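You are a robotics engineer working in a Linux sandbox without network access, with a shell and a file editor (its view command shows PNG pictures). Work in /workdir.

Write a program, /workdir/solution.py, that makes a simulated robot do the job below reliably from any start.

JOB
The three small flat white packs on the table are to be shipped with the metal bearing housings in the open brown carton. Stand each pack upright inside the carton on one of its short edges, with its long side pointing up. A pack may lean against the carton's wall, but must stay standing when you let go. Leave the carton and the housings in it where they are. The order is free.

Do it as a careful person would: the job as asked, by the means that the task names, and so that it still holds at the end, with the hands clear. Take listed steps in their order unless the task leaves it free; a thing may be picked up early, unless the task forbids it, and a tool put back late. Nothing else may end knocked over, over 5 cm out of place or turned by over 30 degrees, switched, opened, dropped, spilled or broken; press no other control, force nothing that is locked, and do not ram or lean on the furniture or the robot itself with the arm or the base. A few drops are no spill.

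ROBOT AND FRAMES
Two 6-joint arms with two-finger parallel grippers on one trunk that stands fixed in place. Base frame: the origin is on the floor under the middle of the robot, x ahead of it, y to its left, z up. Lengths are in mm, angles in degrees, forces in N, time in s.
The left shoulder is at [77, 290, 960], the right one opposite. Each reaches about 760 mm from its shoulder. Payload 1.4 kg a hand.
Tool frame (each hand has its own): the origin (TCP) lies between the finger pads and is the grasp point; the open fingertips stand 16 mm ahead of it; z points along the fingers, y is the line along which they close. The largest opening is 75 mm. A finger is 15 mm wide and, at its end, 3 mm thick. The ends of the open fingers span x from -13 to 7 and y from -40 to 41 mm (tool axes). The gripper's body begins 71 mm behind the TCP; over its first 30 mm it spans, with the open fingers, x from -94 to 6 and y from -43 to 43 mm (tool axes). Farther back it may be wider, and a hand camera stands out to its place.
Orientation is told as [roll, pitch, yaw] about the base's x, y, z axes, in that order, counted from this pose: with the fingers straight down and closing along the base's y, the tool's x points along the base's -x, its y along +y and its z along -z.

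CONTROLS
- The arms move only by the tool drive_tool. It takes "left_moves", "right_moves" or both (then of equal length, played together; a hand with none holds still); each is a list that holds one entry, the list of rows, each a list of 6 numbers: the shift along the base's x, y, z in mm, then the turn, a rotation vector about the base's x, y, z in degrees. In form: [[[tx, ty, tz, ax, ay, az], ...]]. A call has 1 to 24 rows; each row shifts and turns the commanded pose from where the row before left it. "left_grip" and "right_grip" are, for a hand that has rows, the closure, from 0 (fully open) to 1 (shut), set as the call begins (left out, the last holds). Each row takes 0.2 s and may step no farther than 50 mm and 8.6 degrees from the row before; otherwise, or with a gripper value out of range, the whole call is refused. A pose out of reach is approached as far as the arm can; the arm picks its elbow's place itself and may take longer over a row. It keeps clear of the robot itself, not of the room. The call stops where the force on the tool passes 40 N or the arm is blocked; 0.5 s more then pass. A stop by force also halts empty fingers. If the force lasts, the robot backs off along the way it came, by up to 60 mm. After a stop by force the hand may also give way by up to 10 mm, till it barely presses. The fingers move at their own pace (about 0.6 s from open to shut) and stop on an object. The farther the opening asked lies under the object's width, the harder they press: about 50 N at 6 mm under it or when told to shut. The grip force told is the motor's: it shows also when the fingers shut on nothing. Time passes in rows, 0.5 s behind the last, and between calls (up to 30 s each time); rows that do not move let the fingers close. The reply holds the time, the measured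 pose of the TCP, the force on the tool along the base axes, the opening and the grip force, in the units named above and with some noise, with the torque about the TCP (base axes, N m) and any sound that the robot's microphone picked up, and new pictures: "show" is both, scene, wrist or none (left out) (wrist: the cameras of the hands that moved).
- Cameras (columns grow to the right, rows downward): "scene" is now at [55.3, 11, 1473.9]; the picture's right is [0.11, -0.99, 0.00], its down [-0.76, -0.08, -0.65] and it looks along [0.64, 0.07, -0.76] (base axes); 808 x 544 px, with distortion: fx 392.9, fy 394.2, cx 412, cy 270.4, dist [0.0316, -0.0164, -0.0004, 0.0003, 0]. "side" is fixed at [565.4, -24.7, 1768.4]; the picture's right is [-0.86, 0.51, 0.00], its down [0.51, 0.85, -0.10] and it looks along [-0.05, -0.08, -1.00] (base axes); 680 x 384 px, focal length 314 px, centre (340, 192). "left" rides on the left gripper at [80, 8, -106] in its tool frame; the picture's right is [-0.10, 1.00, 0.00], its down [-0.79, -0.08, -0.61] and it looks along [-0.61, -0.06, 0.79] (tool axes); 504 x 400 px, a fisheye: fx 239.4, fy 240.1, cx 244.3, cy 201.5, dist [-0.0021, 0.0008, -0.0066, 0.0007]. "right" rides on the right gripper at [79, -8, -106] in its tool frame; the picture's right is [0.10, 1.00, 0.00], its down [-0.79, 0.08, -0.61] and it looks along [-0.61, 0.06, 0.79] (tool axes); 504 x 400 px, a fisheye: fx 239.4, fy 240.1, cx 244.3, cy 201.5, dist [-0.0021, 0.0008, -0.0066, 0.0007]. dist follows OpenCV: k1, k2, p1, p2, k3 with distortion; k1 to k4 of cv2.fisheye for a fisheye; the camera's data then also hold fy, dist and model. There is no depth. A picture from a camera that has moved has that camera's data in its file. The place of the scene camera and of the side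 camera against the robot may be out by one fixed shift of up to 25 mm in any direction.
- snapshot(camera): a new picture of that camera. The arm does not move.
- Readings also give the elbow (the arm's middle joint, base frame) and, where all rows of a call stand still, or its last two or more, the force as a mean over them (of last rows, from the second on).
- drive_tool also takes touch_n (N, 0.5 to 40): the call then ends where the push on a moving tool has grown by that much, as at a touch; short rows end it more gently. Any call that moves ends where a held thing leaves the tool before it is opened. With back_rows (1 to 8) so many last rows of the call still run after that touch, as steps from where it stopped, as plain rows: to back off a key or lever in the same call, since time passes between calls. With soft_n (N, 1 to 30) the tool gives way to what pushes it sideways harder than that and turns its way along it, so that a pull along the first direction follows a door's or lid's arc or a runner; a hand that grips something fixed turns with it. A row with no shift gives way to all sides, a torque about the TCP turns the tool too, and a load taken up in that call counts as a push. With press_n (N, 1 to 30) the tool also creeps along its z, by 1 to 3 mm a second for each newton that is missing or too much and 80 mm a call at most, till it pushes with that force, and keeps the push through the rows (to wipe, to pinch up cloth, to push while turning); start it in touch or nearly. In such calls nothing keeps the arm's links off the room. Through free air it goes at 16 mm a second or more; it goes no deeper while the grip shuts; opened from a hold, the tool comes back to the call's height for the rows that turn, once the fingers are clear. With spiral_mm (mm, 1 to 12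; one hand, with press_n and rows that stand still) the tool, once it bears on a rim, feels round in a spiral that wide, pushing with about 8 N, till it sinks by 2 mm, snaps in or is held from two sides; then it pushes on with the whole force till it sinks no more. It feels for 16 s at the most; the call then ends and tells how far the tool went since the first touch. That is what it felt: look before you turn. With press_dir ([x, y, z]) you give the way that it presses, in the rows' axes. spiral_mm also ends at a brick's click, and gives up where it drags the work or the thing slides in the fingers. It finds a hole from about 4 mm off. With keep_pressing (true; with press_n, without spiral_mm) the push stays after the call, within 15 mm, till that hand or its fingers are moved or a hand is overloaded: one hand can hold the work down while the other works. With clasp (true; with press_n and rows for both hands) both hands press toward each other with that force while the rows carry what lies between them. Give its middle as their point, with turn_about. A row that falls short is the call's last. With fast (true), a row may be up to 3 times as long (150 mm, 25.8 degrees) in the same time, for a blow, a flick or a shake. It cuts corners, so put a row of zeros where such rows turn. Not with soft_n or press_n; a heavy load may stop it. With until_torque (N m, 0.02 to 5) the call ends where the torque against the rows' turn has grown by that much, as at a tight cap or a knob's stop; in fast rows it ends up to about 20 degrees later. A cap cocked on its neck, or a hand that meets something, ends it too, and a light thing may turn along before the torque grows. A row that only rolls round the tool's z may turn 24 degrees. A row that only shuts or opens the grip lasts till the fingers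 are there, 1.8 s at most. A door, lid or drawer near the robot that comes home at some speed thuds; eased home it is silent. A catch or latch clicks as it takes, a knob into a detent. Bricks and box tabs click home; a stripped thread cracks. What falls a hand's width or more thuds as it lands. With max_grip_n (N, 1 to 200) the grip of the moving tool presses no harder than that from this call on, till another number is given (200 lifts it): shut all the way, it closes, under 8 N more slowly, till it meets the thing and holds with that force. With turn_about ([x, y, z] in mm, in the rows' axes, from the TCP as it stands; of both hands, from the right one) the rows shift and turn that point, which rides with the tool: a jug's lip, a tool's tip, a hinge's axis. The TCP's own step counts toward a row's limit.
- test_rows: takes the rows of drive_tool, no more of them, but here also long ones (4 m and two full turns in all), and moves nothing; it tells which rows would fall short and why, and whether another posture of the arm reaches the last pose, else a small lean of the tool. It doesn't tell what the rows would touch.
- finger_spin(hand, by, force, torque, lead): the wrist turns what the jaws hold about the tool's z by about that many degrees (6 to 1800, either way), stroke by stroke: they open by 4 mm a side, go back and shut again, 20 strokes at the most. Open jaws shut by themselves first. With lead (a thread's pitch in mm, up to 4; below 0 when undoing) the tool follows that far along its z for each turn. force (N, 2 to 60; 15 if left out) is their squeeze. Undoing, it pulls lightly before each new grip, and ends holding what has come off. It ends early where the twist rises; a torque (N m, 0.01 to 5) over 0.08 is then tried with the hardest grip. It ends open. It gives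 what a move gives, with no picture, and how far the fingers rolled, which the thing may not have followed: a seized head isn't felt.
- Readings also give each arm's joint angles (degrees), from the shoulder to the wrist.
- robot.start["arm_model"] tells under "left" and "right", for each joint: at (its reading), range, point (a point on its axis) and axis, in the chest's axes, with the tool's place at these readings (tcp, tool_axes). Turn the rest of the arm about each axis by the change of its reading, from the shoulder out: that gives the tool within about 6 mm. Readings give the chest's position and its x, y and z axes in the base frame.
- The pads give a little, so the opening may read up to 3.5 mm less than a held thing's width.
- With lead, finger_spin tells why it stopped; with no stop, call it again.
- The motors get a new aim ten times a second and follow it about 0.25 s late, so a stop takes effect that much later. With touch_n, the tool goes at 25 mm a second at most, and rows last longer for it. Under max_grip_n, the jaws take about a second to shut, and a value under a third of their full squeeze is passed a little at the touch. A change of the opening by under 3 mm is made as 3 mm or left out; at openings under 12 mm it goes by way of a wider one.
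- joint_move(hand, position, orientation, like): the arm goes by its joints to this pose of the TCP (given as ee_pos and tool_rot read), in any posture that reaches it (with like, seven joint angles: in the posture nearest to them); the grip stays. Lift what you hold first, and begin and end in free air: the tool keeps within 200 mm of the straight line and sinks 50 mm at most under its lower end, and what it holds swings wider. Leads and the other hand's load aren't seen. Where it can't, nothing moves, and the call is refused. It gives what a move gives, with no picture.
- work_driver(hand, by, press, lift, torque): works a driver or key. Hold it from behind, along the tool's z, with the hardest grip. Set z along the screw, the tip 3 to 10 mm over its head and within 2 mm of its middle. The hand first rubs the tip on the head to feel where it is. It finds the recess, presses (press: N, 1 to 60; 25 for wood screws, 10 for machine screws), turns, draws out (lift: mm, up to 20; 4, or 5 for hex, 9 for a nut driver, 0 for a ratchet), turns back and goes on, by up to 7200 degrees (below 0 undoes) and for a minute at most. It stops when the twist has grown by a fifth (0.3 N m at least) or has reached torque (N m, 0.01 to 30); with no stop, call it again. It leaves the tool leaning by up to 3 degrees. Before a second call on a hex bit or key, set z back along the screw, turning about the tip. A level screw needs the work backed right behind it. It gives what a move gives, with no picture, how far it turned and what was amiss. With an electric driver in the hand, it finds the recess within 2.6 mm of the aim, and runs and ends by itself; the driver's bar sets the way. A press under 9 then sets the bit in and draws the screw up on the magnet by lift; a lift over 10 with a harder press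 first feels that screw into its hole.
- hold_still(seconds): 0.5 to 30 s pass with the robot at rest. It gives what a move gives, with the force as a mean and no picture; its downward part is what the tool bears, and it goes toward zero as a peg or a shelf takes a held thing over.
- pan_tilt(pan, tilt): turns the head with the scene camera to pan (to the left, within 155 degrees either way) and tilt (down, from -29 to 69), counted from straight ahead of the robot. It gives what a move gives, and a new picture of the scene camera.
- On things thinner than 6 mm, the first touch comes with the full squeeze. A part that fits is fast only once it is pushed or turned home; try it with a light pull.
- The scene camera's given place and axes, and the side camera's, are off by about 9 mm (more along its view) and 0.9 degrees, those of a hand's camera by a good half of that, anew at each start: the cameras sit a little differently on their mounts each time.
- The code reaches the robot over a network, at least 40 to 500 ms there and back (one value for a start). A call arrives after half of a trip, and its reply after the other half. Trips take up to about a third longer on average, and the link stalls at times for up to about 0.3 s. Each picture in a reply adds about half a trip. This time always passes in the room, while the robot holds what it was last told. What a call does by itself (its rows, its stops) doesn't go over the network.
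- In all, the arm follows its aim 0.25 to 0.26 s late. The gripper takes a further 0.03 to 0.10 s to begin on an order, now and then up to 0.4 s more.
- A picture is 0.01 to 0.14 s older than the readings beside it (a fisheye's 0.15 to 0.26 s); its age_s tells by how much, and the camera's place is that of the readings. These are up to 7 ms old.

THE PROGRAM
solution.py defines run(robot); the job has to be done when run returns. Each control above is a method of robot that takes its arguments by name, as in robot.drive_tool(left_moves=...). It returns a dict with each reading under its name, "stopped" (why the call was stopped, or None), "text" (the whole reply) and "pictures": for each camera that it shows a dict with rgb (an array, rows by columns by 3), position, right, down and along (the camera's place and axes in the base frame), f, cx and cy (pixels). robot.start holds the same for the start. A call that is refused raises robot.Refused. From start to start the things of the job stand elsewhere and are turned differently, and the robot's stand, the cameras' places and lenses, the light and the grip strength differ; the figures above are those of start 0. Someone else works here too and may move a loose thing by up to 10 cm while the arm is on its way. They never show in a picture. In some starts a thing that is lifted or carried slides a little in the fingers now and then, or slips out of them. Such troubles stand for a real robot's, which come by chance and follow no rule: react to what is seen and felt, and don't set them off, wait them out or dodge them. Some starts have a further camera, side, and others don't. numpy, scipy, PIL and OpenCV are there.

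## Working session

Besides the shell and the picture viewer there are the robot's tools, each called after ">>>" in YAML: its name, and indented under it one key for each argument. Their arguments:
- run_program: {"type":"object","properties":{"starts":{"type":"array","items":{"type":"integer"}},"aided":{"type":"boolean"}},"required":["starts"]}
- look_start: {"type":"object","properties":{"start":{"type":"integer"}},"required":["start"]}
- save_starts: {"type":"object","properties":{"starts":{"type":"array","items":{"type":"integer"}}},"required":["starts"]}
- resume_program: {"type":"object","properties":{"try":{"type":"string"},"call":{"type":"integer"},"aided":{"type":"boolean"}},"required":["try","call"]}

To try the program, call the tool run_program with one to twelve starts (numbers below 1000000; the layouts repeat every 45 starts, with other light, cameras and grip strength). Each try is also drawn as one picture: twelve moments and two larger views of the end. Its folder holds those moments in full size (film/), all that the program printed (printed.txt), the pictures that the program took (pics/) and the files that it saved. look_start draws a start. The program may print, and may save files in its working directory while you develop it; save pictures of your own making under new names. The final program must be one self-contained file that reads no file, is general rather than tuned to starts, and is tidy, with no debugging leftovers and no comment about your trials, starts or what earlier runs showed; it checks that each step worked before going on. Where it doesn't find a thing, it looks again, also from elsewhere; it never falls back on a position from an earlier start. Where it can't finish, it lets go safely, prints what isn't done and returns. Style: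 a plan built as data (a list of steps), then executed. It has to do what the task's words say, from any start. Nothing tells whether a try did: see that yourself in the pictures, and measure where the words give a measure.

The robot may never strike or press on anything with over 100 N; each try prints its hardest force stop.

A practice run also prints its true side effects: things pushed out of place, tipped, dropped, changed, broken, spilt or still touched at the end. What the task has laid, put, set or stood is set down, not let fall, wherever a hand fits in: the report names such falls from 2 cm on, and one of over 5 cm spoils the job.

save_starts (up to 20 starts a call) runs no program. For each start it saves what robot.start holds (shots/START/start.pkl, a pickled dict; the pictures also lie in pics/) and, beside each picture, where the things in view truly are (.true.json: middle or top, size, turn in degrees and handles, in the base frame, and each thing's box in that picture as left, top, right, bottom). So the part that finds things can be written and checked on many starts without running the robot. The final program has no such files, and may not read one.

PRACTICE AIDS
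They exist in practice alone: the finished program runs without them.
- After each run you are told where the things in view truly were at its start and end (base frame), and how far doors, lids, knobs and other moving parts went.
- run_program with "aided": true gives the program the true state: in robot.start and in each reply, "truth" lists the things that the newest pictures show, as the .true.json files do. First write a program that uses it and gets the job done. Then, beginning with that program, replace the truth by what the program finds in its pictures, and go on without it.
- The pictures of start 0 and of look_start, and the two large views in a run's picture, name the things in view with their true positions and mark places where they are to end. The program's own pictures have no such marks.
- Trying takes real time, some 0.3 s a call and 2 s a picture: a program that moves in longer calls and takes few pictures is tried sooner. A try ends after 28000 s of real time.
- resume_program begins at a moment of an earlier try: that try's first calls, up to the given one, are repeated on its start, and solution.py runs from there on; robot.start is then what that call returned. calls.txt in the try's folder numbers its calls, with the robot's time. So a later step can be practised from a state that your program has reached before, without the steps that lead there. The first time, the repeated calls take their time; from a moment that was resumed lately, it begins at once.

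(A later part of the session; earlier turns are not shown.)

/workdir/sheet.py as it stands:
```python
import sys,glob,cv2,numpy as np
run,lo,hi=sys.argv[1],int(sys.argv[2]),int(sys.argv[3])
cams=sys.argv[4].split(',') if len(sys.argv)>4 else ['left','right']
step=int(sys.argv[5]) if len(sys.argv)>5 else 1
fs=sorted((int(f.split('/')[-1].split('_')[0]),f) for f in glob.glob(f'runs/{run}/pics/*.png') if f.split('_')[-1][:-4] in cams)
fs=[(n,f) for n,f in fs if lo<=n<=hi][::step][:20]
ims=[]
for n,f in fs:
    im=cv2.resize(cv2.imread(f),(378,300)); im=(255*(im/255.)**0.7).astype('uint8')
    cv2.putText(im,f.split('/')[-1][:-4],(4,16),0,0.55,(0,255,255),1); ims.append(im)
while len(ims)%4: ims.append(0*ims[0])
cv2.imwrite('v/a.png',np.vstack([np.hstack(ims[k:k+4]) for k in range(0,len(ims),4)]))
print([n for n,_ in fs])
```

```bash
cd /workdir && python sheet.py 060_start301 60 170 right; grep -n "def back_out" -A22 lib/i_job.py; grep -n "def sight_held" -A22 lib/i_job.py; grep -n "def line_up" -A22 lib/i_job.py;  grep -n "def park" -A22 lib/i_job.py; grep -n "def survey" -A26 lib/i_job.py
```

```text
[60, 77, 79, 85, 88, 91, 94, 103, 108, 111, 114, 116, 120, 122, 125, 141, 146, 149, 151, 161]
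73:    def back_out(self, arm):
74-        way, arm.way_out = arm.way_out, []
75-        if way:
76-            arm.glide(*way)
77-
78-    def park(self, arm):
79-        self.back_out(arm)
80-        if arm.held is None and distance(arm.tool(), HOME[arm.hand]) > 60:
81-            self.travel(arm, HOME[arm.hand])
82-
83-    def make_way(self, arm):
84-        self.park(self.arms[OTHER[arm.hand]])
85-
86-    # ---- looking
87-
88-    def missing(self):
89-        """How many packs are neither standing, nor held, nor surely seen on the table."""
90-        known = [slot for slot in self.standing if slot.found] + [p for p in self.lying.values() if not self.doubts(p)]
91-        return PACKS - len(known) - bool(self.loaded()) - (self.stray is not None)
92-
93-    def keep_likeliest(self, cards):
94-        self.lying = {}
95-        self.lying = dict(enumerate(sorted(cards, key=self.doubts)[:max(self.missing(), 0)]))
311:    def sight_held(self, arm):
312-        """Measures the carton and, if it hangs in view, the pack in the fingers."""
313-        view = arm.look()
314-        if swing_of(arm.held) < 20:
315-            held = see_held(arm, view)
316-            arm.held = arm.held if held is None else held
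317-            arm.loose = held is None or place(inv(held) @ PAD)[0] < 3 - PACK[0] / 2
318-            if arm.loose:
319-                raise Trouble("the pack does not hang in the fingers as it should")
320-        if not self.sight_carton(arm, view):
321-            arm.fail("does not see the carton where it was")
322-
323-    def line_up(self, arm, pose_of):
324-        """Goes to a pose that depends on where the carton and the held pack are, and measures both from there."""
325-        for _ in range(3):
326-            self.travel(arm, pose_of())
327-            self.sight_held(arm)
328-            if distance(arm.tool(), pose_of()) < 12:
329-                return
330-        arm.fail("cannot line up with the carton")
331-
332-    def check(self, slot):
333-        """Makes sure that a pack stands upright in its slot, from up to three places."""
323:    def line_up(self, arm, pose_of):
324-        """Goes to a pose that depends on where the carton and the held pack are, and measures both from there."""
325-        for _ in range(3):
326-            self.travel(arm, pose_of())
327-            self.sight_held(arm)
328-            if distance(arm.tool(), pose_of()) < 12:
329-                return
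330-        arm.fail("cannot line up with the carton")
331-
332-    def check(self, slot):
333-        """Makes sure that a pack stands upright in its slot, from up to three places."""
334-        arm, slot.found, slot.checked = self.arms[slot.hand], False, False
335-        arm.lost, self.sightings, tried = place(self.carton), [], []
336-        self.make_way(arm)
337-        arm.open_to(75)
338-        arm.look()
339-        for _ in range(3):
340-            pack = standing_pose(self.carton, slot)
341-            self.look_into_carton(arm, carry(pack, box_corners([15, 30, 8]) + [-20, 0, 0]), tried, pack[:3, 2])
342-            tried.append(arm.tool())
343-            seen = see_standing(self.sightings[-2:], slot)
344-            if seen:
345-                break
78:    def park(self, arm):
79-        self.back_out(arm)
80-        if arm.held is None and distance(arm.tool(), HOME[arm.hand]) > 60:
81-            self.travel(arm, HOME[arm.hand])
82-
83-    def make_way(self, arm):
84-        self.park(self.arms[OTHER[arm.hand]])
85-
86-    # ---- looking
87-
88-    def missing(self):
89-        """How many packs are neither standing, nor held, nor surely seen on the table."""
90-        known = [slot for slot in self.standing if slot.found] + [p for p in self.lying.values() if not self.doubts(p)]
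91-        return PACKS - len(known) - bool(self.loaded()) - (self.stray is not None)
92-
93-    def keep_likeliest(self, cards):
94-        self.lying = {}
95-        self.lying = dict(enumerate(sorted(cards, key=self.doubts)[:max(self.missing(), 0)]))
96-
97-    def note_packs(self, view):
98-        """Adds the packs that a picture shows on the table."""
99-        self.hide_carton(view)
100-        cards = list(self.lying.values())
106:    def survey(self):
107-        """Finds the carton, the packs and what else is on the table, with the head turned several ways if need be."""
108-        for arm in self.arms.values():
109-            self.park(arm)
110-        if self.loaded():
111-            self.belief.loosen("carton", [30, 30, 8])
112-            self.measure_carton(self.loaded(), 110)
113-            return
114-        self.lying, view = {}, None
115-        for gaze in ((), (0, 55), (-25, 52), (25, 52), (0, 42)):
116-            picture = self.head.look(*gaze)
117-            if self.place_carton(picture):
118-                view = picture
119-                self.note_packs(view)
120-                if not self.missing():
121-                    break
122-        if view is None:
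123-            raise Trouble("the carton is not to be seen")
124-        self.rolls = find_rolls(view)
125-        if not self.standing:
126-            self.table = Table(view, self.footprints())
127-            self.press = press_blocks(self.table.front @ shift(PRESS_BACK * X))
128-
129-    def footprints(self):
130-        blocks = self.loose_things() + [carton_block(self.carton)]
131-        return np.vstack([carry(block.pose, box_corners(block.half + block.rounding / 2)) for block in blocks])
132-
```

View /workdir/v/a.png

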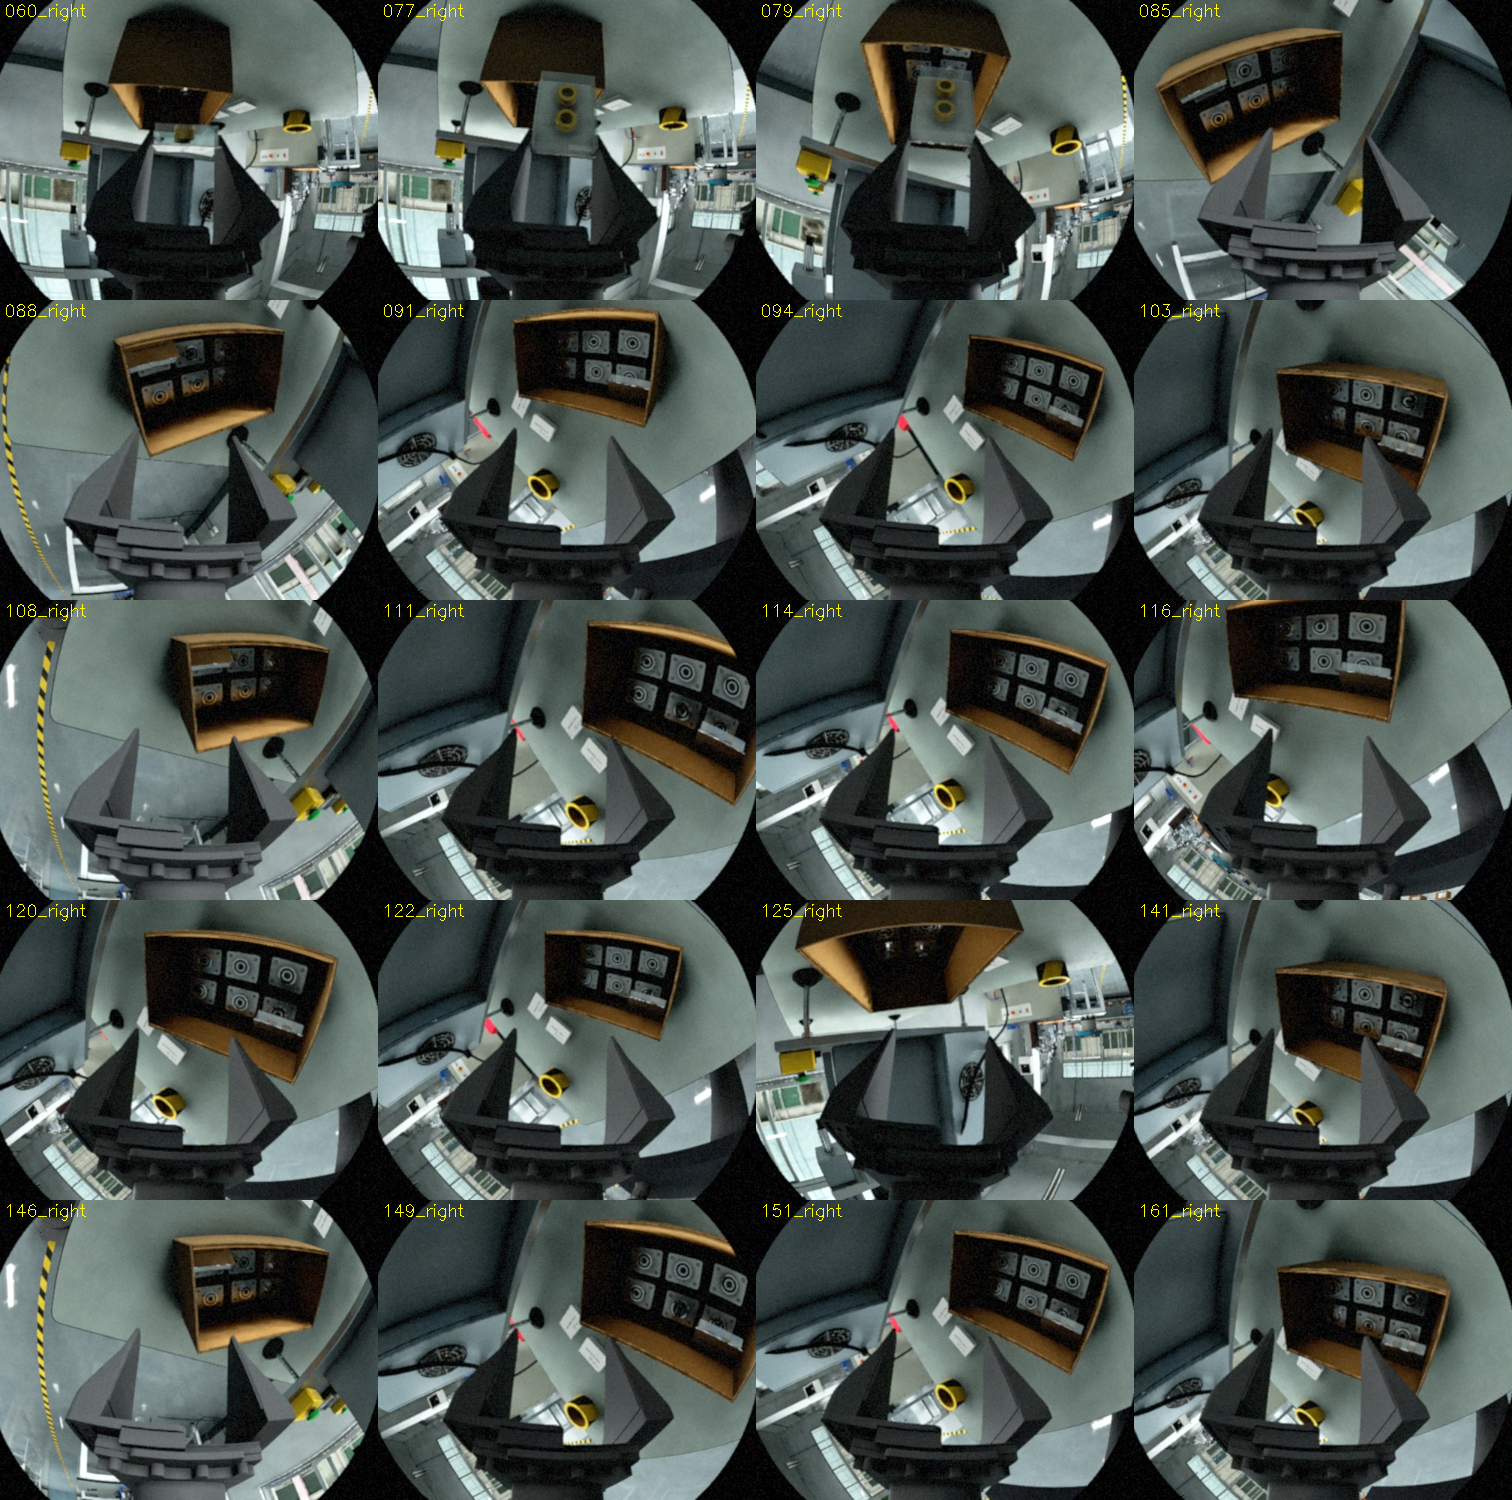

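```bash
cd /workdir && cp solution.py final_v14.py && ./mk.sh && cat exp/k2.py && grep -n "def plan_fishing" -B42 -A48 lib/h_plan.py
```

```text
2466 solution.py


import pickle,sys,traceback,builtins
np.set_printoptions(precision=1,suppress=True,linewidth=200)
LOG=[]; OUT=[]; JOB=[]
def print(*a,**k):
    if a[0]=='trouble:' and not isinstance(a[1],Trouble): OUT.append(traceback.format_exc()); a=('trouble: EXC',a[1])
    OUT.append(' '.join(str(x) for x in a))
class Spy:
    def __init__(s,robot): s.r=robot; s.start=robot.start; s.shot=None; s.t=0; s.n=0; s.truth={}
    def __getattr__(s,n):
        f=getattr(s.r,n)
        if n=='Refused': return f
        def g(**k):
            r=f(**k); s.n+=1; s.t=r.get('time_s',s.t)
            if r.get('pictures'):
                s.shot=r
                for t in r.get('truth') or []:
                    if t['name']=='open carton': s.truth['c']=t
            if n in ('drive_tool','joint_move'):
                odd=[l for l in r['text'].split('\n') if not l.startswith(('left_','right_','time_s','chest','head pan')) and 'allow a turn' not in l and l.strip()]
                odd=[l for l in odd if 'so far' not in l]
                if odd:
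                    h='left' if 'left_moves' in k or k.get('hand')=='left' else 'right'; print('    TEXT',s.n,' | '.join(odd)[:120],r[h+'_ee_pos'],r[h+'_tool_rot'],r[h+'_contact_force'])
            return r
        return g
def true_carton(robot):
    c=robot.truth['c']; Ct=on_table(*c['centre'][:2],c['yaw'])
    return Ct@turn(Z,180) if abs((heading(JOB[0].carton)-c['yaw']+180)%360-180)>90 else Ct
def truth_text(robot,pose):
    ps=[t for t in (robot.shot.get('truth') or []) if t['name']=='blister pack']
    e=place(inv(JOB[0].carton)@pose); s=f" est(c) {e}"
    if not ps or 'c' not in robot.truth: return s
    p=min(ps,key=lambda t:np.linalg.norm(np.array(t['centre'])-place(pose))); t=place(inv(true_carton(robot))@shift(p['centre']))
    return s+f" true-est {t-e} tilt {p['tilt']}"
def wrap(name,after):
    f=globals()[name]
    def g(*a,**k):
        r=f(*a,**k); after(r,*a); return r
    globals()[name]=g
def entry(eye,tag):
    j=JOB[0]; B=j.belief
    e=dict(tag=tag,pic=eye.robot.shot['pictures'][getattr(eye,'hand','scene')],truth=eye.robot.shot.get('truth'),cam=eye.camera(),carton=j.carton if 'carton' in B.slots else None,standing=[inv(j.carton)@p for p in j.standing_poses()],step=STEP[0])
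    if hasattr(eye,'hand'): e.update(tool=eye.tool(),opening=eye.opening,mount=eye.mount(),held=eye.held,hand=eye.hand)
    if LOG and LOG[-1]['pic'] is e['pic']: e['tag']=LOG[-1]['tag']+' '+tag if tag not in LOG[-1]['tag'] else LOG[-1]['tag']; LOG[-1]={**LOG[-1],**e}
    else: LOG.append(e)
    return LOG[-1]
def a_carton(r,eye,view,*a):
    entry(eye,'c'); s=f"  [{len(LOG)-1}] carton {r:.2f} {a or ''} {eye.belief.of('carton')}"
    if getattr(eye,'held',None) is not None: s+=f" swing {swing_of(eye.held):.1f} pinch {place(inv(eye.held)@PAD)}"+truth_text(eye.robot,eye.tool()@eye.held)
    print(s)
def a_pack(r,arm,view,*a):
    e=entry(arm,'p'); e['pack']=pack_pose(arm.belief); print(f"  [{len(LOG)-1}] pack {r:.0f} {'F'*bool(arm.flipped)} {arm.belief.of('pack')}"+truth_text(arm.robot,e['pack']))
HELD=[]
def a_held(r,arm,view,*a):
    entry(arm,'h'); HELD.append(f"{SC[0]:.2f}")
SC=[0]
wrap('search',lambda r,*a:SC.__setitem__(0,r[1]))
wrap('see_standing',lambda r,S,slot:(print("  standing",'/'.join(WM),np.array(r or 0,float),truth_text(JOB[0].head.robot,standing_pose(S[-1][1],slot))),WM.clear()))
WM=[]; wrap('wall_match',lambda r,*a:WM.append(f"{r[1]:.2f}"))
wrap('see_carton',a_carton); wrap('see_pack',a_pack); wrap('see_held',a_held)
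_sh=Job.sight_held
def sight_held(s,arm):
    b=swing_of(arm.held); HELD.clear(); r=_sh(s,arm); OUT[-1]+=f" (was {b:.0f}; {' '.join(HELD)})"; return r
Job.sight_held=sight_held
wrap('see_fingertips',lambda r,arm:print('  tips',r,arm.belief.of(arm.errors[3])))
wrap('find_housings',lambda r,*a:print('  housings',[tuple(int(v) for v in x) for x in r]))
def a_stray(r,views,*a):
    print(f"  stray {r[1]:.1f} n{len(views)} tilt {np.degrees(np.arccos(abs(r[0][2,2]))):.0f} up {np.degrees(np.arccos(abs(r[0][2,0]))):.0f}",truth_text(JOB[0].head.robot,r[0])); LOG[-1]['stray']=r[0]
wrap('find_stray',a_stray)
_fp=Job.fishing_plan
def fishing_plan(s,arm,*a):
    r=_fp(s,arm,*a)
    if not a: print('   fishing',arm.hand,r and short(types.SimpleNamespace(**{k:v for k,v in vars(r).items() if k!='way'})))
    return r
Job.fishing_plan=fishing_plan
def short(r): return r and ' '.join(f"{k}={round(float(v),1) if isinstance(v,(int,float,np.number)) else '('+short(v)+')' if isinstance(v,types.SimpleNamespace) else (place(v) if len(v)==4 else v[-1]) if np.ndim(v)==2 else getattr(v,'hand',v)}" for k,v in vars(r).items() if k!='grip')
wrap('plan_nudge',lambda r,arm,p,m,*a:print('   nudge',arm.hand,m,short(r)))
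for nm in ('plan_pivot','plan_handover','plan_drag'): wrap(nm,lambda r,*a,nm=nm:STEP[0]!='plan' and print('  ',nm,short(r)))
_settle=Arm.settle
def settle(s,pose,*a,**k):
    n=s.robot.n; r=_settle(s,pose,*a,**k); fn=sys._getframe(1).f_code.co_name
    if fn in ('lower','fish','nudge') or r>6: print(f"    {fn} #{s.robot.n} n{s.robot.n-n} off {step_between(pose,s.tool())[:3]} F {s.reply[s.hand+'_contact_force']} w {s.opening} q {s.reply[s.hand+'_joint angles'][3]:.0f}")
    return r
Arm.settle=settle
_drive=Arm.drive
def drive(s,*a,**k):
    _drive(s,*a,**k)
    ps=[t['centre'] for t in s.reply.get('truth') or [] if t['name']=='blister pack']
    if s.held is not None and ps and 'c' in s.robot.truth:
        e=place(true_carton(s.robot)@inv(JOB[0].carton)@s.tool()@s.held); d=min((np.array(p)-e for p in ps),key=np.linalg.norm)
        if 16<np.linalg.norm(d)<80: print(f"    DRIFT #{s.robot.n} {sys._getframe(2).f_code.co_name} {d} q3 {s.reply[s.hand+'_joint angles'][3]}")
Arm.drive=drive
STEP=['']
def execute(plan):
    for step in plan:
        STEP[0]=step.action.__name__
        if STEP[0] not in ('confirm_slot','park','search_lost','search'): print(f"#{JOB[0].head.robot.n} t{JOB[0].head.robot.t}",step.what,*[short(a) if hasattr(a,'cost') else getattr(a,'hand',a) for a in step.arguments if not isinstance(a,list)])
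        step.action(*step.arguments)
    STEP[0]='plan'
_init=Job.__init__
def init(s,robot): JOB.append(s); _init(s,robot)
Job.__init__=init
_run=run
def run(robot):
    spy=Spy(robot)
    if not all(c in (robot.start.get('pictures') or {}) for c in ('left','right','scene')):
        spy.start={**robot.hold_still(seconds=0.5),'pictures':{c:robot.snapshot(camera=c)['pictures'][c] for c in ('left','right','scene')}}
    try: _run(spy)
    except Exception: print(traceback.format_exc()); print('trouble: CRASH')
    finally:
        if 'c' in spy.truth:
            spy.pan_tilt(pan=0,tilt=52); seen={}
            for l in LOG[-8:]+[dict(truth=spy.shot.get('truth'))]:
                for t in l['truth'] or []:
                    if t['name']=='blister pack' and l.get('held') is None: seen[tuple(t['centre'])]=t
            print('done',[f"{place(inv(true_carton(spy))@shift(c)).round()} {t['tilt']}" for c,t in seen.items() if abs(place(inv(true_carton(spy))@shift(c))[1])<72 and abs(place(inv(true_carton(spy))@shift(c))[0])<112])
        pickle.dump(LOG[:110],open('log.pkl','wb')); open('log.txt','w').write('\n'.join(OUT)+'\n')
        builtins.print('\n'.join(l[:130] for l in OUT if l.lower().startswith(('trouble','not done','done'))))
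244-
245-def slots_fit(arms, carton, slots, packs):
246-    """Which slots stay open beside each of the standing packs."""
247-    held = held_at(slot_swing(slots))
248-    ways = np.array([slot_way(arms[hand], carton, slots, held) for hand in SIDE])
249-    way = np.where((slots.hand == "left")[:, None, None], *ways)
250-    carried = np.concatenate([way[[3, 7]] @ held, [standing_pose(carton, slots)]])
251-    fits = [(room(way[7], LET_GO, [block]) > 7) & (room(way[3], 50, [block]) > 7)
252-            & (pack_room(carried, [block]).min(0) > 8) for block in map(pack_block, packs)]
253-    return np.array(fits, bool).reshape(len(packs), len(slots))
254-
255-
256-def assign(slots, fits, orders):
257-    """The best of the orders, with a slot for each of its packs.
258-
259-    An order lists, for each pack, what it costs either hand to get hold of it."""
260-    best = (np.inf, None, [])
261-    for name, costs in orders.items():
262-        picks = np.ix_(*[np.arange(len(slots))] * len(costs))
263-        total = sum((slots.cost + (1.2 - 0.1 * n) * np.where(slots.hand == "left", *cost))[i]
264-                    for n, (cost, i) in enumerate(zip(costs, picks)))
265-        total = total + sum(300.0 * ~fits[i, j] for i, j in itertools.combinations(picks, 2))
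266-        if total.size and total.min() < best[0]:
267-            best = (total.min(), name, [slots[[i]].cheapest() for i in np.unravel_index(total.argmin(), total.shape)])
268-    return best[1:]
269-
270-
271-def fishing_grip(o):
272-    """A grip across a pack's width or, on edge, its thickness, in a frame whose y runs between the gripped faces."""
273-    grip = shift(vector(o.along, 0, np.where(o.face % 180, PACK[1] / 2 - 8, 3))) @ turn(Z, o.twist)
274-    return grip @ turn(X, o.lean) @ turn(Y, -o.tilt) @ DOWN @ inv(PAD)
275-
276-
277-def fishing_way(arm, pack, top, o):
278-    """From a height down to a grip on a pack that lies anyhow."""
279-    grip = pack @ turn(X, o.face) @ turn(Z, o.end) @ fishing_grip(o)
280-    up = unit(Z - grip[..., 2:3, 1] * grip[..., :3, 1])
281-    axis, rise = leaning_axis(arm.hand, pack), (top - pack[2, 3]) * Z
282-    return [put(turn(axis, share ** 2 * o.arch) @ grip, PAD, shift(share * rise + 22 * up) @ grip @ PAD)
283-            for share in np.linspace(1, 0, 7)] + [grip]
284-
285-
286:def plan_fishing(arm, pack, top, blocks, walls):
287-    """The best grip on a pack that lies anyhow. Fingers that come down askew turn the pack as they close."""
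288-    o = choices(face=(0, 90, 180, 270), end=(0, 180), tilt=np.arange(-16, 129, 8), lean=(-14, 0, 14),
289-                twist=(-24, -12, 0, 12, 24), along=(-23, -11, 0, 11), arch=(0,))
290-    steep = -fishing_way(arm, pack, top, o)[-1][:, 2, 2]
291-    o.cost = 8 * (1 - steep) + abs(o.lean) / 6 + (o.twist / 10) ** 2 + abs(o.tilt - 30) / 60
292-    o = o[(steep > 0.6) & ((o.tilt <= 48) | (o.face % 180 == 0) & (o.along < -20))]
293-    o = o[arm.reach(fishing_way(arm, pack, top, o)[-1]) > 3.5]
294-    plans = []
295-    for opening, extra, fitting in ((72, 0, o), (64, 2, o[(o.face % 180 == 0) & (o.twist == 0)]),
296-                                    (34, 2, o[(o.face % 180 > 0) & (abs(o.twist) < 20)])):
297-        grip = fishing_way(arm, pack, top, fitting)[-1]
298-        clear = np.minimum(room(grip, opening, blocks), room(grip, 0.6 * opening, blocks))
299-        some = fitting[clear > -2].times(arch=(0, 20, 40))
300-        some.cost = some.cost + extra + some.arch / 30
301-        some = sift(some, arm, fishing_way(arm, pack, top, some), (np.s_[-1:], opening, blocks, -2, 6),
302-                    (np.s_[:-1], opening, blocks, -2, 6)).times(opening=(opening,))
303-        way = np.array(fishing_way(arm, pack, top, some))
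304-        clear = pack_room(way[:5] @ inv(way[-1]) @ pack, walls).min(0)
305-        plans += some[clear > min(pack_room(pack, walls), 0) - 2].in_order()[:1]
306-    return min(plans, key=lambda plan: plan.cost, default=None)
307-
308-
309-def nudge_way(pack, move, top, o):
310-    """Sets the shut fingers' tips on a pack's upper side and draws it along."""
311-    upper = abs(pack[2, :3]).argmax()
312-    crown = place(pack) + pack[:3, upper] * np.sign(pack[2, upper]) * PACK[upper] / 2
313-    crown = crown + np.multiply.outer(o.ahead, unit(move)) + np.multiply.outer(o.aside, np.cross(Z, unit(move)))
314-    tool, high = turn(Z, o.yaw) @ turn(Y, -o.tilt) @ turn(X, o.lean) @ DOWN, top - pack[2, 3] - 15
315-    return [put(tool, shift(16 * Z), shift(crown + share * move + up * Z))
316-            for share, up in ((0.4, high), (0.25, 0.7 * high), (0.1, 0.4 * high), (0, 10), (0, 0), (1, 0), (1, 25),
317-                              (0.7, 0.7 * high), (0.4, high))]
318-
319-
320-def plan_nudge(arm, pack, move, top, blocks):
321-    """A way to draw a flat pack along, or to tip one over that is on edge; that one is best taken from behind."""
322-    ahead = (0, 8, 16) if lies_flat(pack) else (-6, -2, 2, 6)
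323-    o = choices(yaw=np.arange(0, 360, 15), tilt=np.arange(-8, 45, 4), lean=np.arange(-30, 31, 10), ahead=ahead,
324-                aside=(-15, 0, 15))
325-    o.cost = (o.tilt / 20) ** 2 + (o.lean / 20) ** 2 + (o.ahead - ahead[0]) / 2 + abs(o.aside) / 5
326-    o = o[arm.reach(nudge_way(pack, move, top, o)[4]) > 3.5]
327-    return sift(o, arm, nudge_way(pack, move, top, o), (ALL, 0, blocks, -2, 2)).cheapest()
328-
329-
330-def lies_flat(pack):
331-    return abs(pack[2, 2]) > 0.75
332-
333-
334-def plan_view(arm, carton, points, blocks, away_from=(), facing=Z):
```

>>> run_program:
  starts: [301]
  aided: true

```text
start 301: the program ran to its end; ended at 446 s after 269 calls; force stops 0; side effects: none; picture: runs/061_start301/film.png
truly, at the start (base frame, mm): blister pack middle [573.0, -216.0, 758.0], turned 173.0 degrees; housing carton top [637.0, -31.0, 753.0], turned -147.0 degrees; blister pack middle [749.0, 200.0, 758.0], turned -90.0 degrees; blister pack middle [659.0, 206.0, 758.0], turned -172.0 degrees; roll of hazard tape middle [554.0, 375.0, 774.0], turned -90.0 degrees; bearing in the bearing housing middle [569.0, -42.0, 776.0], slid to 0.0 (shut 0.0, open 7.0); bearing housing middle [569.0, -42.0, 763.0], turned -146.0 degrees; bearing in the bearing housing middle [620.0, -10.0, 776.0], slid to 0.0 (shut 0.0, open 7.0); bearing housing middle [620.0, -10.0, 763.0], turned -147.0 degrees; open carton middle [637.0, -31.0, 806.0], turned -147.0 degrees; bearing in the bearing housing middle [681.0, 27.0, 776.0], slid to 0.0 (shut 0.0, open 7.0); bearing in the bearing housing middle [600.0, -92.0, 776.0], slid to 0.0 (shut 0.0, open 7.0); bearing housing middle [681.0, 27.0, 763.0], turned -149.0 degrees; bearing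 housing middle [600.0, -92.0, 763.0], turned -148.0 degrees; bearing in the bearing housing middle [655.0, -52.0, 776.0], slid to 0.0 (shut 0.0, open 7.0); bearing housing middle [655.0, -52.0, 763.0], turned -146.0 degrees
truly, at the end (base frame, mm): blister pack middle [546.0, -75.0, 788.0], turned -138.0 degrees; housing carton top [637.0, -31.0, 753.0], turned -147.0 degrees; blister pack middle [608.0, 17.0, 788.0], turned -138.0 degrees; blister pack middle [663.0, -80.0, 788.0], turned -139.0 degrees; roll of hazard tape middle [554.0, 375.0, 774.0], turned -90.0 degrees
truly, parts that move: bearing in the bearing housing slides from 0 (shut) to 7 (open) mm: 0 at the start, 0 to 0 on the way, 0 at the end; servo press left start button slides from 0 (shut) to 5 (open) mm: -0 at the start, -0 to -0 on the way, -0 at the end
trouble: the pack slipped out of the fingers
done ['[-101.   13.   38.] 90', '[ -5. -55.  38.] 90', '[-100.   13.   38.] 90', '[ 2. 56. 38.] 90']
```

>>> resume_program:
  try: "060_start301"
  call: 82
  aided: true

```text
start 301: the program ran to its end; ended at 1081 s after 520 calls; force stops 0; side effects: none; picture: runs/062_start301/film.png
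truly, at the start (base frame, mm): blister pack middle [573.0, -216.0, 758.0], turned 173.0 degrees; housing carton top [637.0, -31.0, 753.0], turned -147.0 degrees; blister pack middle [749.0, 200.0, 758.0], turned -90.0 degrees; blister pack middle [659.0, 206.0, 758.0], turned -172.0 degrees; roll of hazard tape middle [554.0, 375.0, 774.0], turned -90.0 degrees; bearing in the bearing housing middle [569.0, -42.0, 776.0], slid to 0.0 (shut 0.0, open 7.0); bearing housing middle [569.0, -42.0, 763.0], turned -146.0 degrees; bearing in the bearing housing middle [620.0, -10.0, 776.0], slid to 0.0 (shut 0.0, open 7.0); bearing housing middle [620.0, -10.0, 763.0], turned -147.0 degrees; open carton middle [637.0, -31.0, 806.0], turned -147.0 degrees; bearing in the bearing housing middle [681.0, 27.0, 776.0], slid to 0.0 (shut 0.0, open 7.0); bearing in the bearing housing middle [600.0, -92.0, 776.0], slid to 0.0 (shut 0.0, open 7.0); bearing housing middle [681.0, 27.0, 763.0], turned -149.0 degrees; bearing housing middle [600.0, -92.0, 763.0], turned -148.0 degrees; bearing in the bearing housing middle [655.0, -52.0, 776.0], slid to 0.0 (shut 0.0, open 7.0); bearing housing middle [655.0, -52.0, 763.0], turned -146.0 degrees
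truly, at the end (base frame, mm): blister pack middle [547.0, -78.0, 788.0], turned 28.0 degrees; housing carton top [637.0, -31.0, 753.0], turned -147.0 degrees; blister pack middle [589.0, 10.0, 788.0], turned -91.0 degrees; blister pack middle [656.0, -86.0, 788.0], turned -91.0 degrees; roll of hazard tape middle [554.0, 375.0, 774.0], turned -90.0 degrees
truly, parts that move: bearing in the bearing housing slides from 0 (shut) to 7 (open) mm: 0 at the start, 0 to 0 on the way, 0 at the end; servo press left start button slides from 0 (shut) to 5 (open) mm: -0 at the start, -0 to -0 on the way, -0 at the end
trouble: the left hand does not see the pack where it was
trouble: the pack slipped out of the fingers
done ['[-18.  61.  38.] 90', '[-15. -57.  38.] 90', '[-101.   10.   38.] 90', '[-14. -56.  38.] 90']
```

```bash
cd /workdir && W=170 ./st.sh 062 301 "^#|trouble|stray|TEXT|nudge |fishing|fish #|done" 1 60; grep -n "def find_stray" -B75 -A50 lib/g_stray.py | cut -d- -f2- | head -150
```

```text
40: stray -1.1 n4 tilt 69 up 29 [-72.3 -39.2 44.7] e [2.7 84.4 -8.7] tilt 44
46: stray -0.1 n4 tilt 72 up 81 [-60.1 22. 54. ] e [-9.5 23.2 -18. ] tilt 44
49: stray 3.1 n2 tilt 60 up 88 [-141.9 2.7 25.7] e [72.3 42.5 10.3] tilt 44
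53: stray 2.9 n4 tilt 75 up 78 [-137.5 -4.8 33.4] e [67.9 50. 2.6] tilt 44
56: stray 2.2 n2 tilt 72 up 19 [-188. 293.3 37.5] e [118.4 -248.1 -1.5] tilt 44
62: stray -0.9 n4 tilt 71 up 82 [-168. 307.4 29.4] e [98.4 -262.2 6.6] tilt 44
65: stray 3.1 n2 tilt 66 up 63 [-138.2 -41.2 37.3] e [68.6 86.4 -1.3] tilt 44
69: stray 2.6 n4 tilt 75 up 75 [-135.8 -19.4 32.3] e [66.2 64.6 3.7] tilt 44
72: stray 1 n2 tilt 48 up 73 [-0.2 101.8 34.1] e [-69.4 -56.6 1.9] tilt 44
75: stray 5.5 n2 tilt 17 up 73 [116.4 -209. 18.8] e [-186.1 254.2 17.2] tilt 44
78: stray 2 n2 tilt 89 up 3 [111.5 -101.1 34.9] e [-181.1 146.4 1.1] tilt 44
82: stray 1.3 n4 tilt 82 up 57 [101.4 -129.3 40.2] e [-171. 174.5 -4.2] tilt 44
83:#131 t417.8 draw pack nearer right 1
87:#146 t452.7 grip pack with right hand right 1
91:#158 t473.3 turn pack upright right -1
99:#172 t492.4 stand pack in carton right cost=11.1 wall=1 along=6 tip=-24 lean=-2 rest=3 drop=9
108:#194 t523.9 check that pack stands cost=11.1 wall=1 along=6 tip=-24 lean=-2 rest=3 drop=9
111:#198 t530.6 draw pack nearer right 0
115:trouble: left hand does not see pack where it was
128: stray -0.1 n4 tilt 81 up 9 [-52.1 -43.3 66.6] e [37.5 -14. -28.6] tilt 90
133: stray 0.3 n4 tilt 63 up 88 [-73. 42.7 33.6] e [3.4 2.5 2.4] tilt 43
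136: stray 3.2 n2 tilt 59 up 81 [-146.7 -5.7 30.7] e [77.1 50.9 5.3] tilt 43
140: stray 2.7 n4 tilt 89 up 90 [-124.8 2.6 24.5] e [55.2 42.7 11.5] tilt 43
143: stray 2.6 n2 tilt 75 up 82 [-197.3 290.3 30. ] e [127.7 -245.1 6. ] tilt 43
147: stray 0.7 n4 tilt 61 up 84 [-187.3 288.3 27.1] e [117.7 -243.1 8.9] tilt 43
150: stray 2 n2 tilt 81 up 88 [-7.2 -90.8 25.3] e [-7.3 33.5 12.7] tilt 90
154: stray 0.3 n4 tilt 75 up 77 [-2.9 -86.4 32.2] e [-11.6 29. 5.8] tilt 90
157: stray 0.5 n2 tilt 59 up 39 [44.7 99.1 39.3] e [-114.3 -53.9 -3.3] tilt 43
160: stray 5.2 n2 tilt 21 up 71 [108.6 -208.3 23.5] e [-123.2 151. 14.5] tilt 90
164: stray 1.5 n4 tilt 85 up 6 [98.2 -204. 35.5] e [-112.7 146.7 2.5] tilt 90
169: stray 1.2 n2 tilt 6 up 85 [80. -97. 10.8] e [-94.5 39.7 27.2] tilt 90
170:#298 t735.1 draw pack nearer right 0
174:#312 t772.9 grip pack with right hand right 0
178:#329 t798.7 turn pack upright right -9
188:#348 t823.2 stand pack in carton right cost=7.5 wall=3 along=0 tip=24 lean=6 rest=3 drop=0
197:#374 t857.3 check that pack stands cost=7.5 wall=3 along=0 tip=24 lean=6 rest=3 drop=0
200:#378 t863.4 check that pack stands cost=11.1 wall=1 along=15.4 tip=-24 lean=-2 rest=3 drop=9
215: stray 4.3 n4 tilt 73 up 88 [-58.9 48.8 33.8] e [-4.6 -5.1 -5.8] tilt 90
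219: stray 3.3 n4 tilt 73 up 87 [-60.6 49.1 35.6] e [-2.9 -5.5 -7.6] tilt 90
220: fishing left None
221: fishing right cost=10 face=270 end=0 tilt=32 lean=0 twist=12 along=11 opening=34
222:#413 t919.5 pick up fallen pack right
223: fishing right cost=10 face=270 end=0 tilt=32 lean=0 twist=12 along=11 opening=34
225: stray 3 n5 tilt 73 up 85 [-60.9 49.4 33.7] e [-2.6 -5.7 -5.7] tilt 90
226: fishing right cost=10.5 face=270 end=180 tilt=24 lean=0 twist=12 along=11 opening=34
227: fish #421 n3 off [-2.4 -0.3 -3.9] F [-2.9, -1.6, 0.1] w 34.2 q 60
228: fish #425 n3 off [-3.1 -0.6 -5. ] F [-7.5, -3.1, -0.2] w 34.2 q 56
229: fish #429 n3 off [1. 0.9 0.9] F [-3.1, -0.4, -1.7] w 34.2 q 58
230:#431 t954.8 lay pack down for right hand right right 3
232:#438 t972.9 grip pack with right hand right 3
236: TEXT 453 stopped in row 3 (right hand): held thing left tool; commanded pose is now measured one [426.5, -121.4, 801.0] [4.1, -44.2, 9.4] [-3.1, -2.3, 0.8]
237:trouble: pack slipped out of fingers
240:#456 t995.3 grip pack with right hand right 0
244:#468 t1015.2 turn pack upright right -29
254:#484 t1036.1 stand pack in carton right cost=16.6 wall=0 along=12 tip=0 lean=18 rest=11 drop=16
263:#503 t1060.1 check that pack stands cost=16.6 wall=0 along=12 tip=0 lean=18 rest=11 drop=16
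266:#508 t1066 check that pack stands cost=11.1 wall=1 along=14.4 tip=-24 lean=-2 rest=3 drop=9
269:#511 t1071.3 check that pack stands cost=7.5 wall=3 along=-13 tip=24 lean=6 rest=3 drop=0
272:done ['[-18. 61. 38.] 90', '[-15. -57. 38.] 90', '[-101. 10. 38.] 90', '[-14. -56. 38.] 90']
        points = self.corner + vector(*np.mgrid[:400, :400][::-1], 0)
        pixels = view.project(points)
        red, green, blue = np.moveaxis(cv2.GaussianBlur(view.rgb, (0, 0), 0.7), -1, 0)
        self.light = sample(np.log(np.maximum(1.4 * blue - 0.4 * red, 0) + 10), pixels)
        self.darkest = cv2.erode(sample(np.log(green + 10), pixels), np.ones((7, 7), np.uint8))
        self.inside = inside
        if inside:
            self.clear = self.cover(carry(carton, box_corners(CARTON / 2 - WALL - 2)[::2] * (X + Y) + CARTON * Z))
        else:
            self.clear = 1 - self.cover(carry(carton_middle(carton), box_corners(CARTON / 2 + 2)))
        self.clear *= sample(view.clear, pixels, cv2.INTER_NEAREST) * (unit(self.eye - points)[..., 2] > 0.45)
        for pack in known:
            self.clear *= 1 - self.cover(carry(pack, box_corners(PACK / 2 + (3 if inside else 15))))
        yellow = sample(view.yellow, pixels)
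        patches = cv2.morphologyEx(cv2.GaussianBlur(yellow, (0, 0), 2), cv2.MORPH_TOPHAT, np.ones((35, 35), np.uint8))
        self.yellow = np.clip(25 * patches - 2, 0, 4) * (self.darkest > 3) * self.clear

    def at(self, points):
        share = (self.corner[2] - self.eye[2]) / (points[..., 2:] - self.eye[2])
        return (self.eye + (points - self.eye) * share - self.corner)[..., :2].astype(np.float32)

    def cover(self, points):
        return cv2.fillConvexPoly(np.zeros((400, 400), np.uint8), cv2.convexHull(self.at(points).astype(np.int32)), 1)

    def evidence(self, packs, width):
        """About how many centimetres of each pack's edges show, less any dark spots, which speak against it."""
        eye = np.einsum("nji,nj->ni", packs[:, :3, :3], self.eye - place(packs))
        facing = np.clip(8 * (eye @ FACES.T - abs(FACES) @ PACK / 2) / np.linalg.norm(eye, axis=1, keepdims=True), 0, 1)
        shade = facing * (0.6 + 0.4 * np.maximum(packs[:, 2, :3] @ FACES.T, 0))
        ends = carry(packs, EDGE_ENDS)
        start, end = np.split(self.at(ends), 2, axis=1)
        length = np.linalg.norm(end - start, axis=-1) + 1e-6
        if self.inside:
            height = (ends[:, :12, 2] + ends[:, 12:, 2]) / 2 - TABLE
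            weight = np.subtract(*shade.T[EDGE_FACES]).T * np.clip(height / 30, 0.3, 1)
        else:
            weight = 0.4 * (np.maximum(*facing.T[EDGE_FACES]) + abs(np.subtract(*facing.T[EDGE_FACES]))).T
        weight = weight * np.minimum(length / EDGE_LENGTHS, 1)
        dots = start[:, DOT_EDGES] + (end - start)[:, DOT_EDGES] * DOT_SHARES
        across = ((end - start)[..., ::-1] * np.float32([width, -width]) / length[..., None])[:, DOT_EDGES]
        fall = sample(self.light, dots - across) - sample(self.light, dots + across)
        weight = weight[:, DOT_EDGES] * sample(self.clear, dots, cv2.INTER_NEAREST)
        if not self.inside:
            ridge = sample(self.light, dots) - sample(self.light, dots + across) - fall / 2
            brass = sample(self.yellow, self.at(carry(packs, [(-13.5, 0, 0), (13.5, 0, 0)]))).min(1)
            return (weight * (np.tanh(12 * np.maximum(abs(fall), 2 * ridge)) - 0.7)).sum(1) + brass
        core = carry(packs, CORE)
        shown = sample(self.clear, self.at(core), cv2.INTER_NEAREST) * (core[..., 2] > TABLE + 18)
        light = sample(self.darkest, self.at(core)) * shown
        spots = (np.clip(light.max(1, keepdims=True) - light - 0.4, 0, 1) * shown).mean(1)
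        return ((weight * np.tanh(4 * fall) - 0.4 * abs(weight)).sum(1)
                - 30 * spots * np.maximum(abs(unit(eye)[:, 2]), 0.5))


def resting_poses(carton, middle, span, count=60000):
    """Random poses in which a pack may have come to rest within `span` of a place in the carton or on the table."""
    inside = in_carton(carton, middle)
    yaw = np.where(DICE.random(count) < 0.5, DICE.uniform(0, 180, count), DICE.normal(DICE.choice((0, 90), count), 5))
    lean = DICE.normal(0, DICE.choice((3, 10, 25) if inside else (1, 1, 15), (count, 1)), (count, 3))
    poses = turn(Z, yaw) @ turn(lean) @ turn(np.eye(3), (90, 90, 0))[DICE.integers(0, 3, count)]
    half = abs(poses[:, :3, :3]) @ PACK / 2
    limit = CARTON[:2] / 2 - WALL - 2 - half[:, :2] if inside else np.inf
    spot = place(inv(carton) @ shift(middle))[:2] + np.minimum(span, 1.15 * limit) * DICE.uniform(-1, 1, (count, 2))
    height = np.maximum(half[:, 2] + DICE.choice((3, 3, 3, PLATE, BOSS[1]), count), DICE.uniform(28, 38, count))
    return carton @ shift(np.c_[np.clip(spot, -limit, limit), height if inside else half[:, 2]]) @ poses


def over_ground(points, housings):
    """How far points in the carton's frame are off its floor and the housings; below 0 if they are sunk in them."""
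    x, y = (abs(points[..., None, i] - housings[:, i]) for i in (0, 1))
    plate = np.maximum(np.maximum(x - HOUSING[0] / 2, y - HOUSING[1] / 2).min(-1), points[..., 2] - PLATE)
    boss = np.maximum(np.hypot(x, y).min(-1) - BOSS[0], points[..., 2] - BOSS[1])
    return np.minimum(np.minimum(plate, boss), points[..., 2] + TABLE - FLOOR)


96:def find_stray(views, carton, housings, known, poses):
    """The likeliest pose of a pack besides the known ones, bred from the given poses, and its score."""
    def score_of(packs, width):
        points = carry(inv(carton) @ packs, PACK_POINTS).astype(np.float32)
        out = (abs(points[..., :2]) - CARTON[:2] / 2).max(-1)
        within = (PACK / 2 - abs(np.einsum("nkj,nji->nki", solid - place(packs)[:, None], packs[:, :3, :3]))).min(-1)
        ground = over_ground(points, np.float32(housings)) if inside else points[..., 2]
        faults = within.max(-1), abs(ground.min(1)) - 2, out.max(1) + WALL - 1 if inside else -out.min(1) - 2
        return np.mean([level.evidence(packs, width) for level in levels], 0) - np.maximum(faults, 0).sum(0) / 2

    inside = in_carton(carton, place(poses[0]))
    levels = [LevelView(view, carton, place(poses).mean(0), inside, known) for view in views]
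    boss = np.array([(0, 0, -2), (9, 0, -2), (-9, 0, -2), (0, 9, -2), (0, -9, -2), (0, 0, -14)]) + BOSS[1] * Z
    solid = np.vstack([carry(carton, boss + (x, y, 0)) for x, y in housings] + [carry(pack, CORE) for pack in known])
    poses = poses[:, None]
    for width, keep, brood, spread in ((4, 600, 15, 4), (3, 300, 25, 3), (2.2, 120, 40, 2), (1.6, 40, 80, 1.2),
                                       (1.5, 15, 150, 0.7), (1.5, 8, 150, 0.4), (1.5, 1, 1, 0)):
        parts = np.array_split(poses.reshape(-1, 4, 4), 12)
        scores = np.concatenate([score_of(part, width) for part in parts if len(part)]).reshape(poses.shape[:2])
        best = np.argsort(-scores.max(1))[:keep]
        change = DICE.normal(0, spread, (len(best), brood, 6)) * (DICE.random((len(best), brood, 6)) < 0.6)
        change[:, 0] = 0
        poses = poses[best, scores[best].argmax(1), None] @ shift(0.8 * change[..., :3]) @ turn(1.8 * change[..., 3:])
    return poses[0, 0], scores.max()


def in_carton(carton, point):
    return (abs(place(inv(carton) @ shift(point))[:2]) < CARTON[:2] / 2).all()
```

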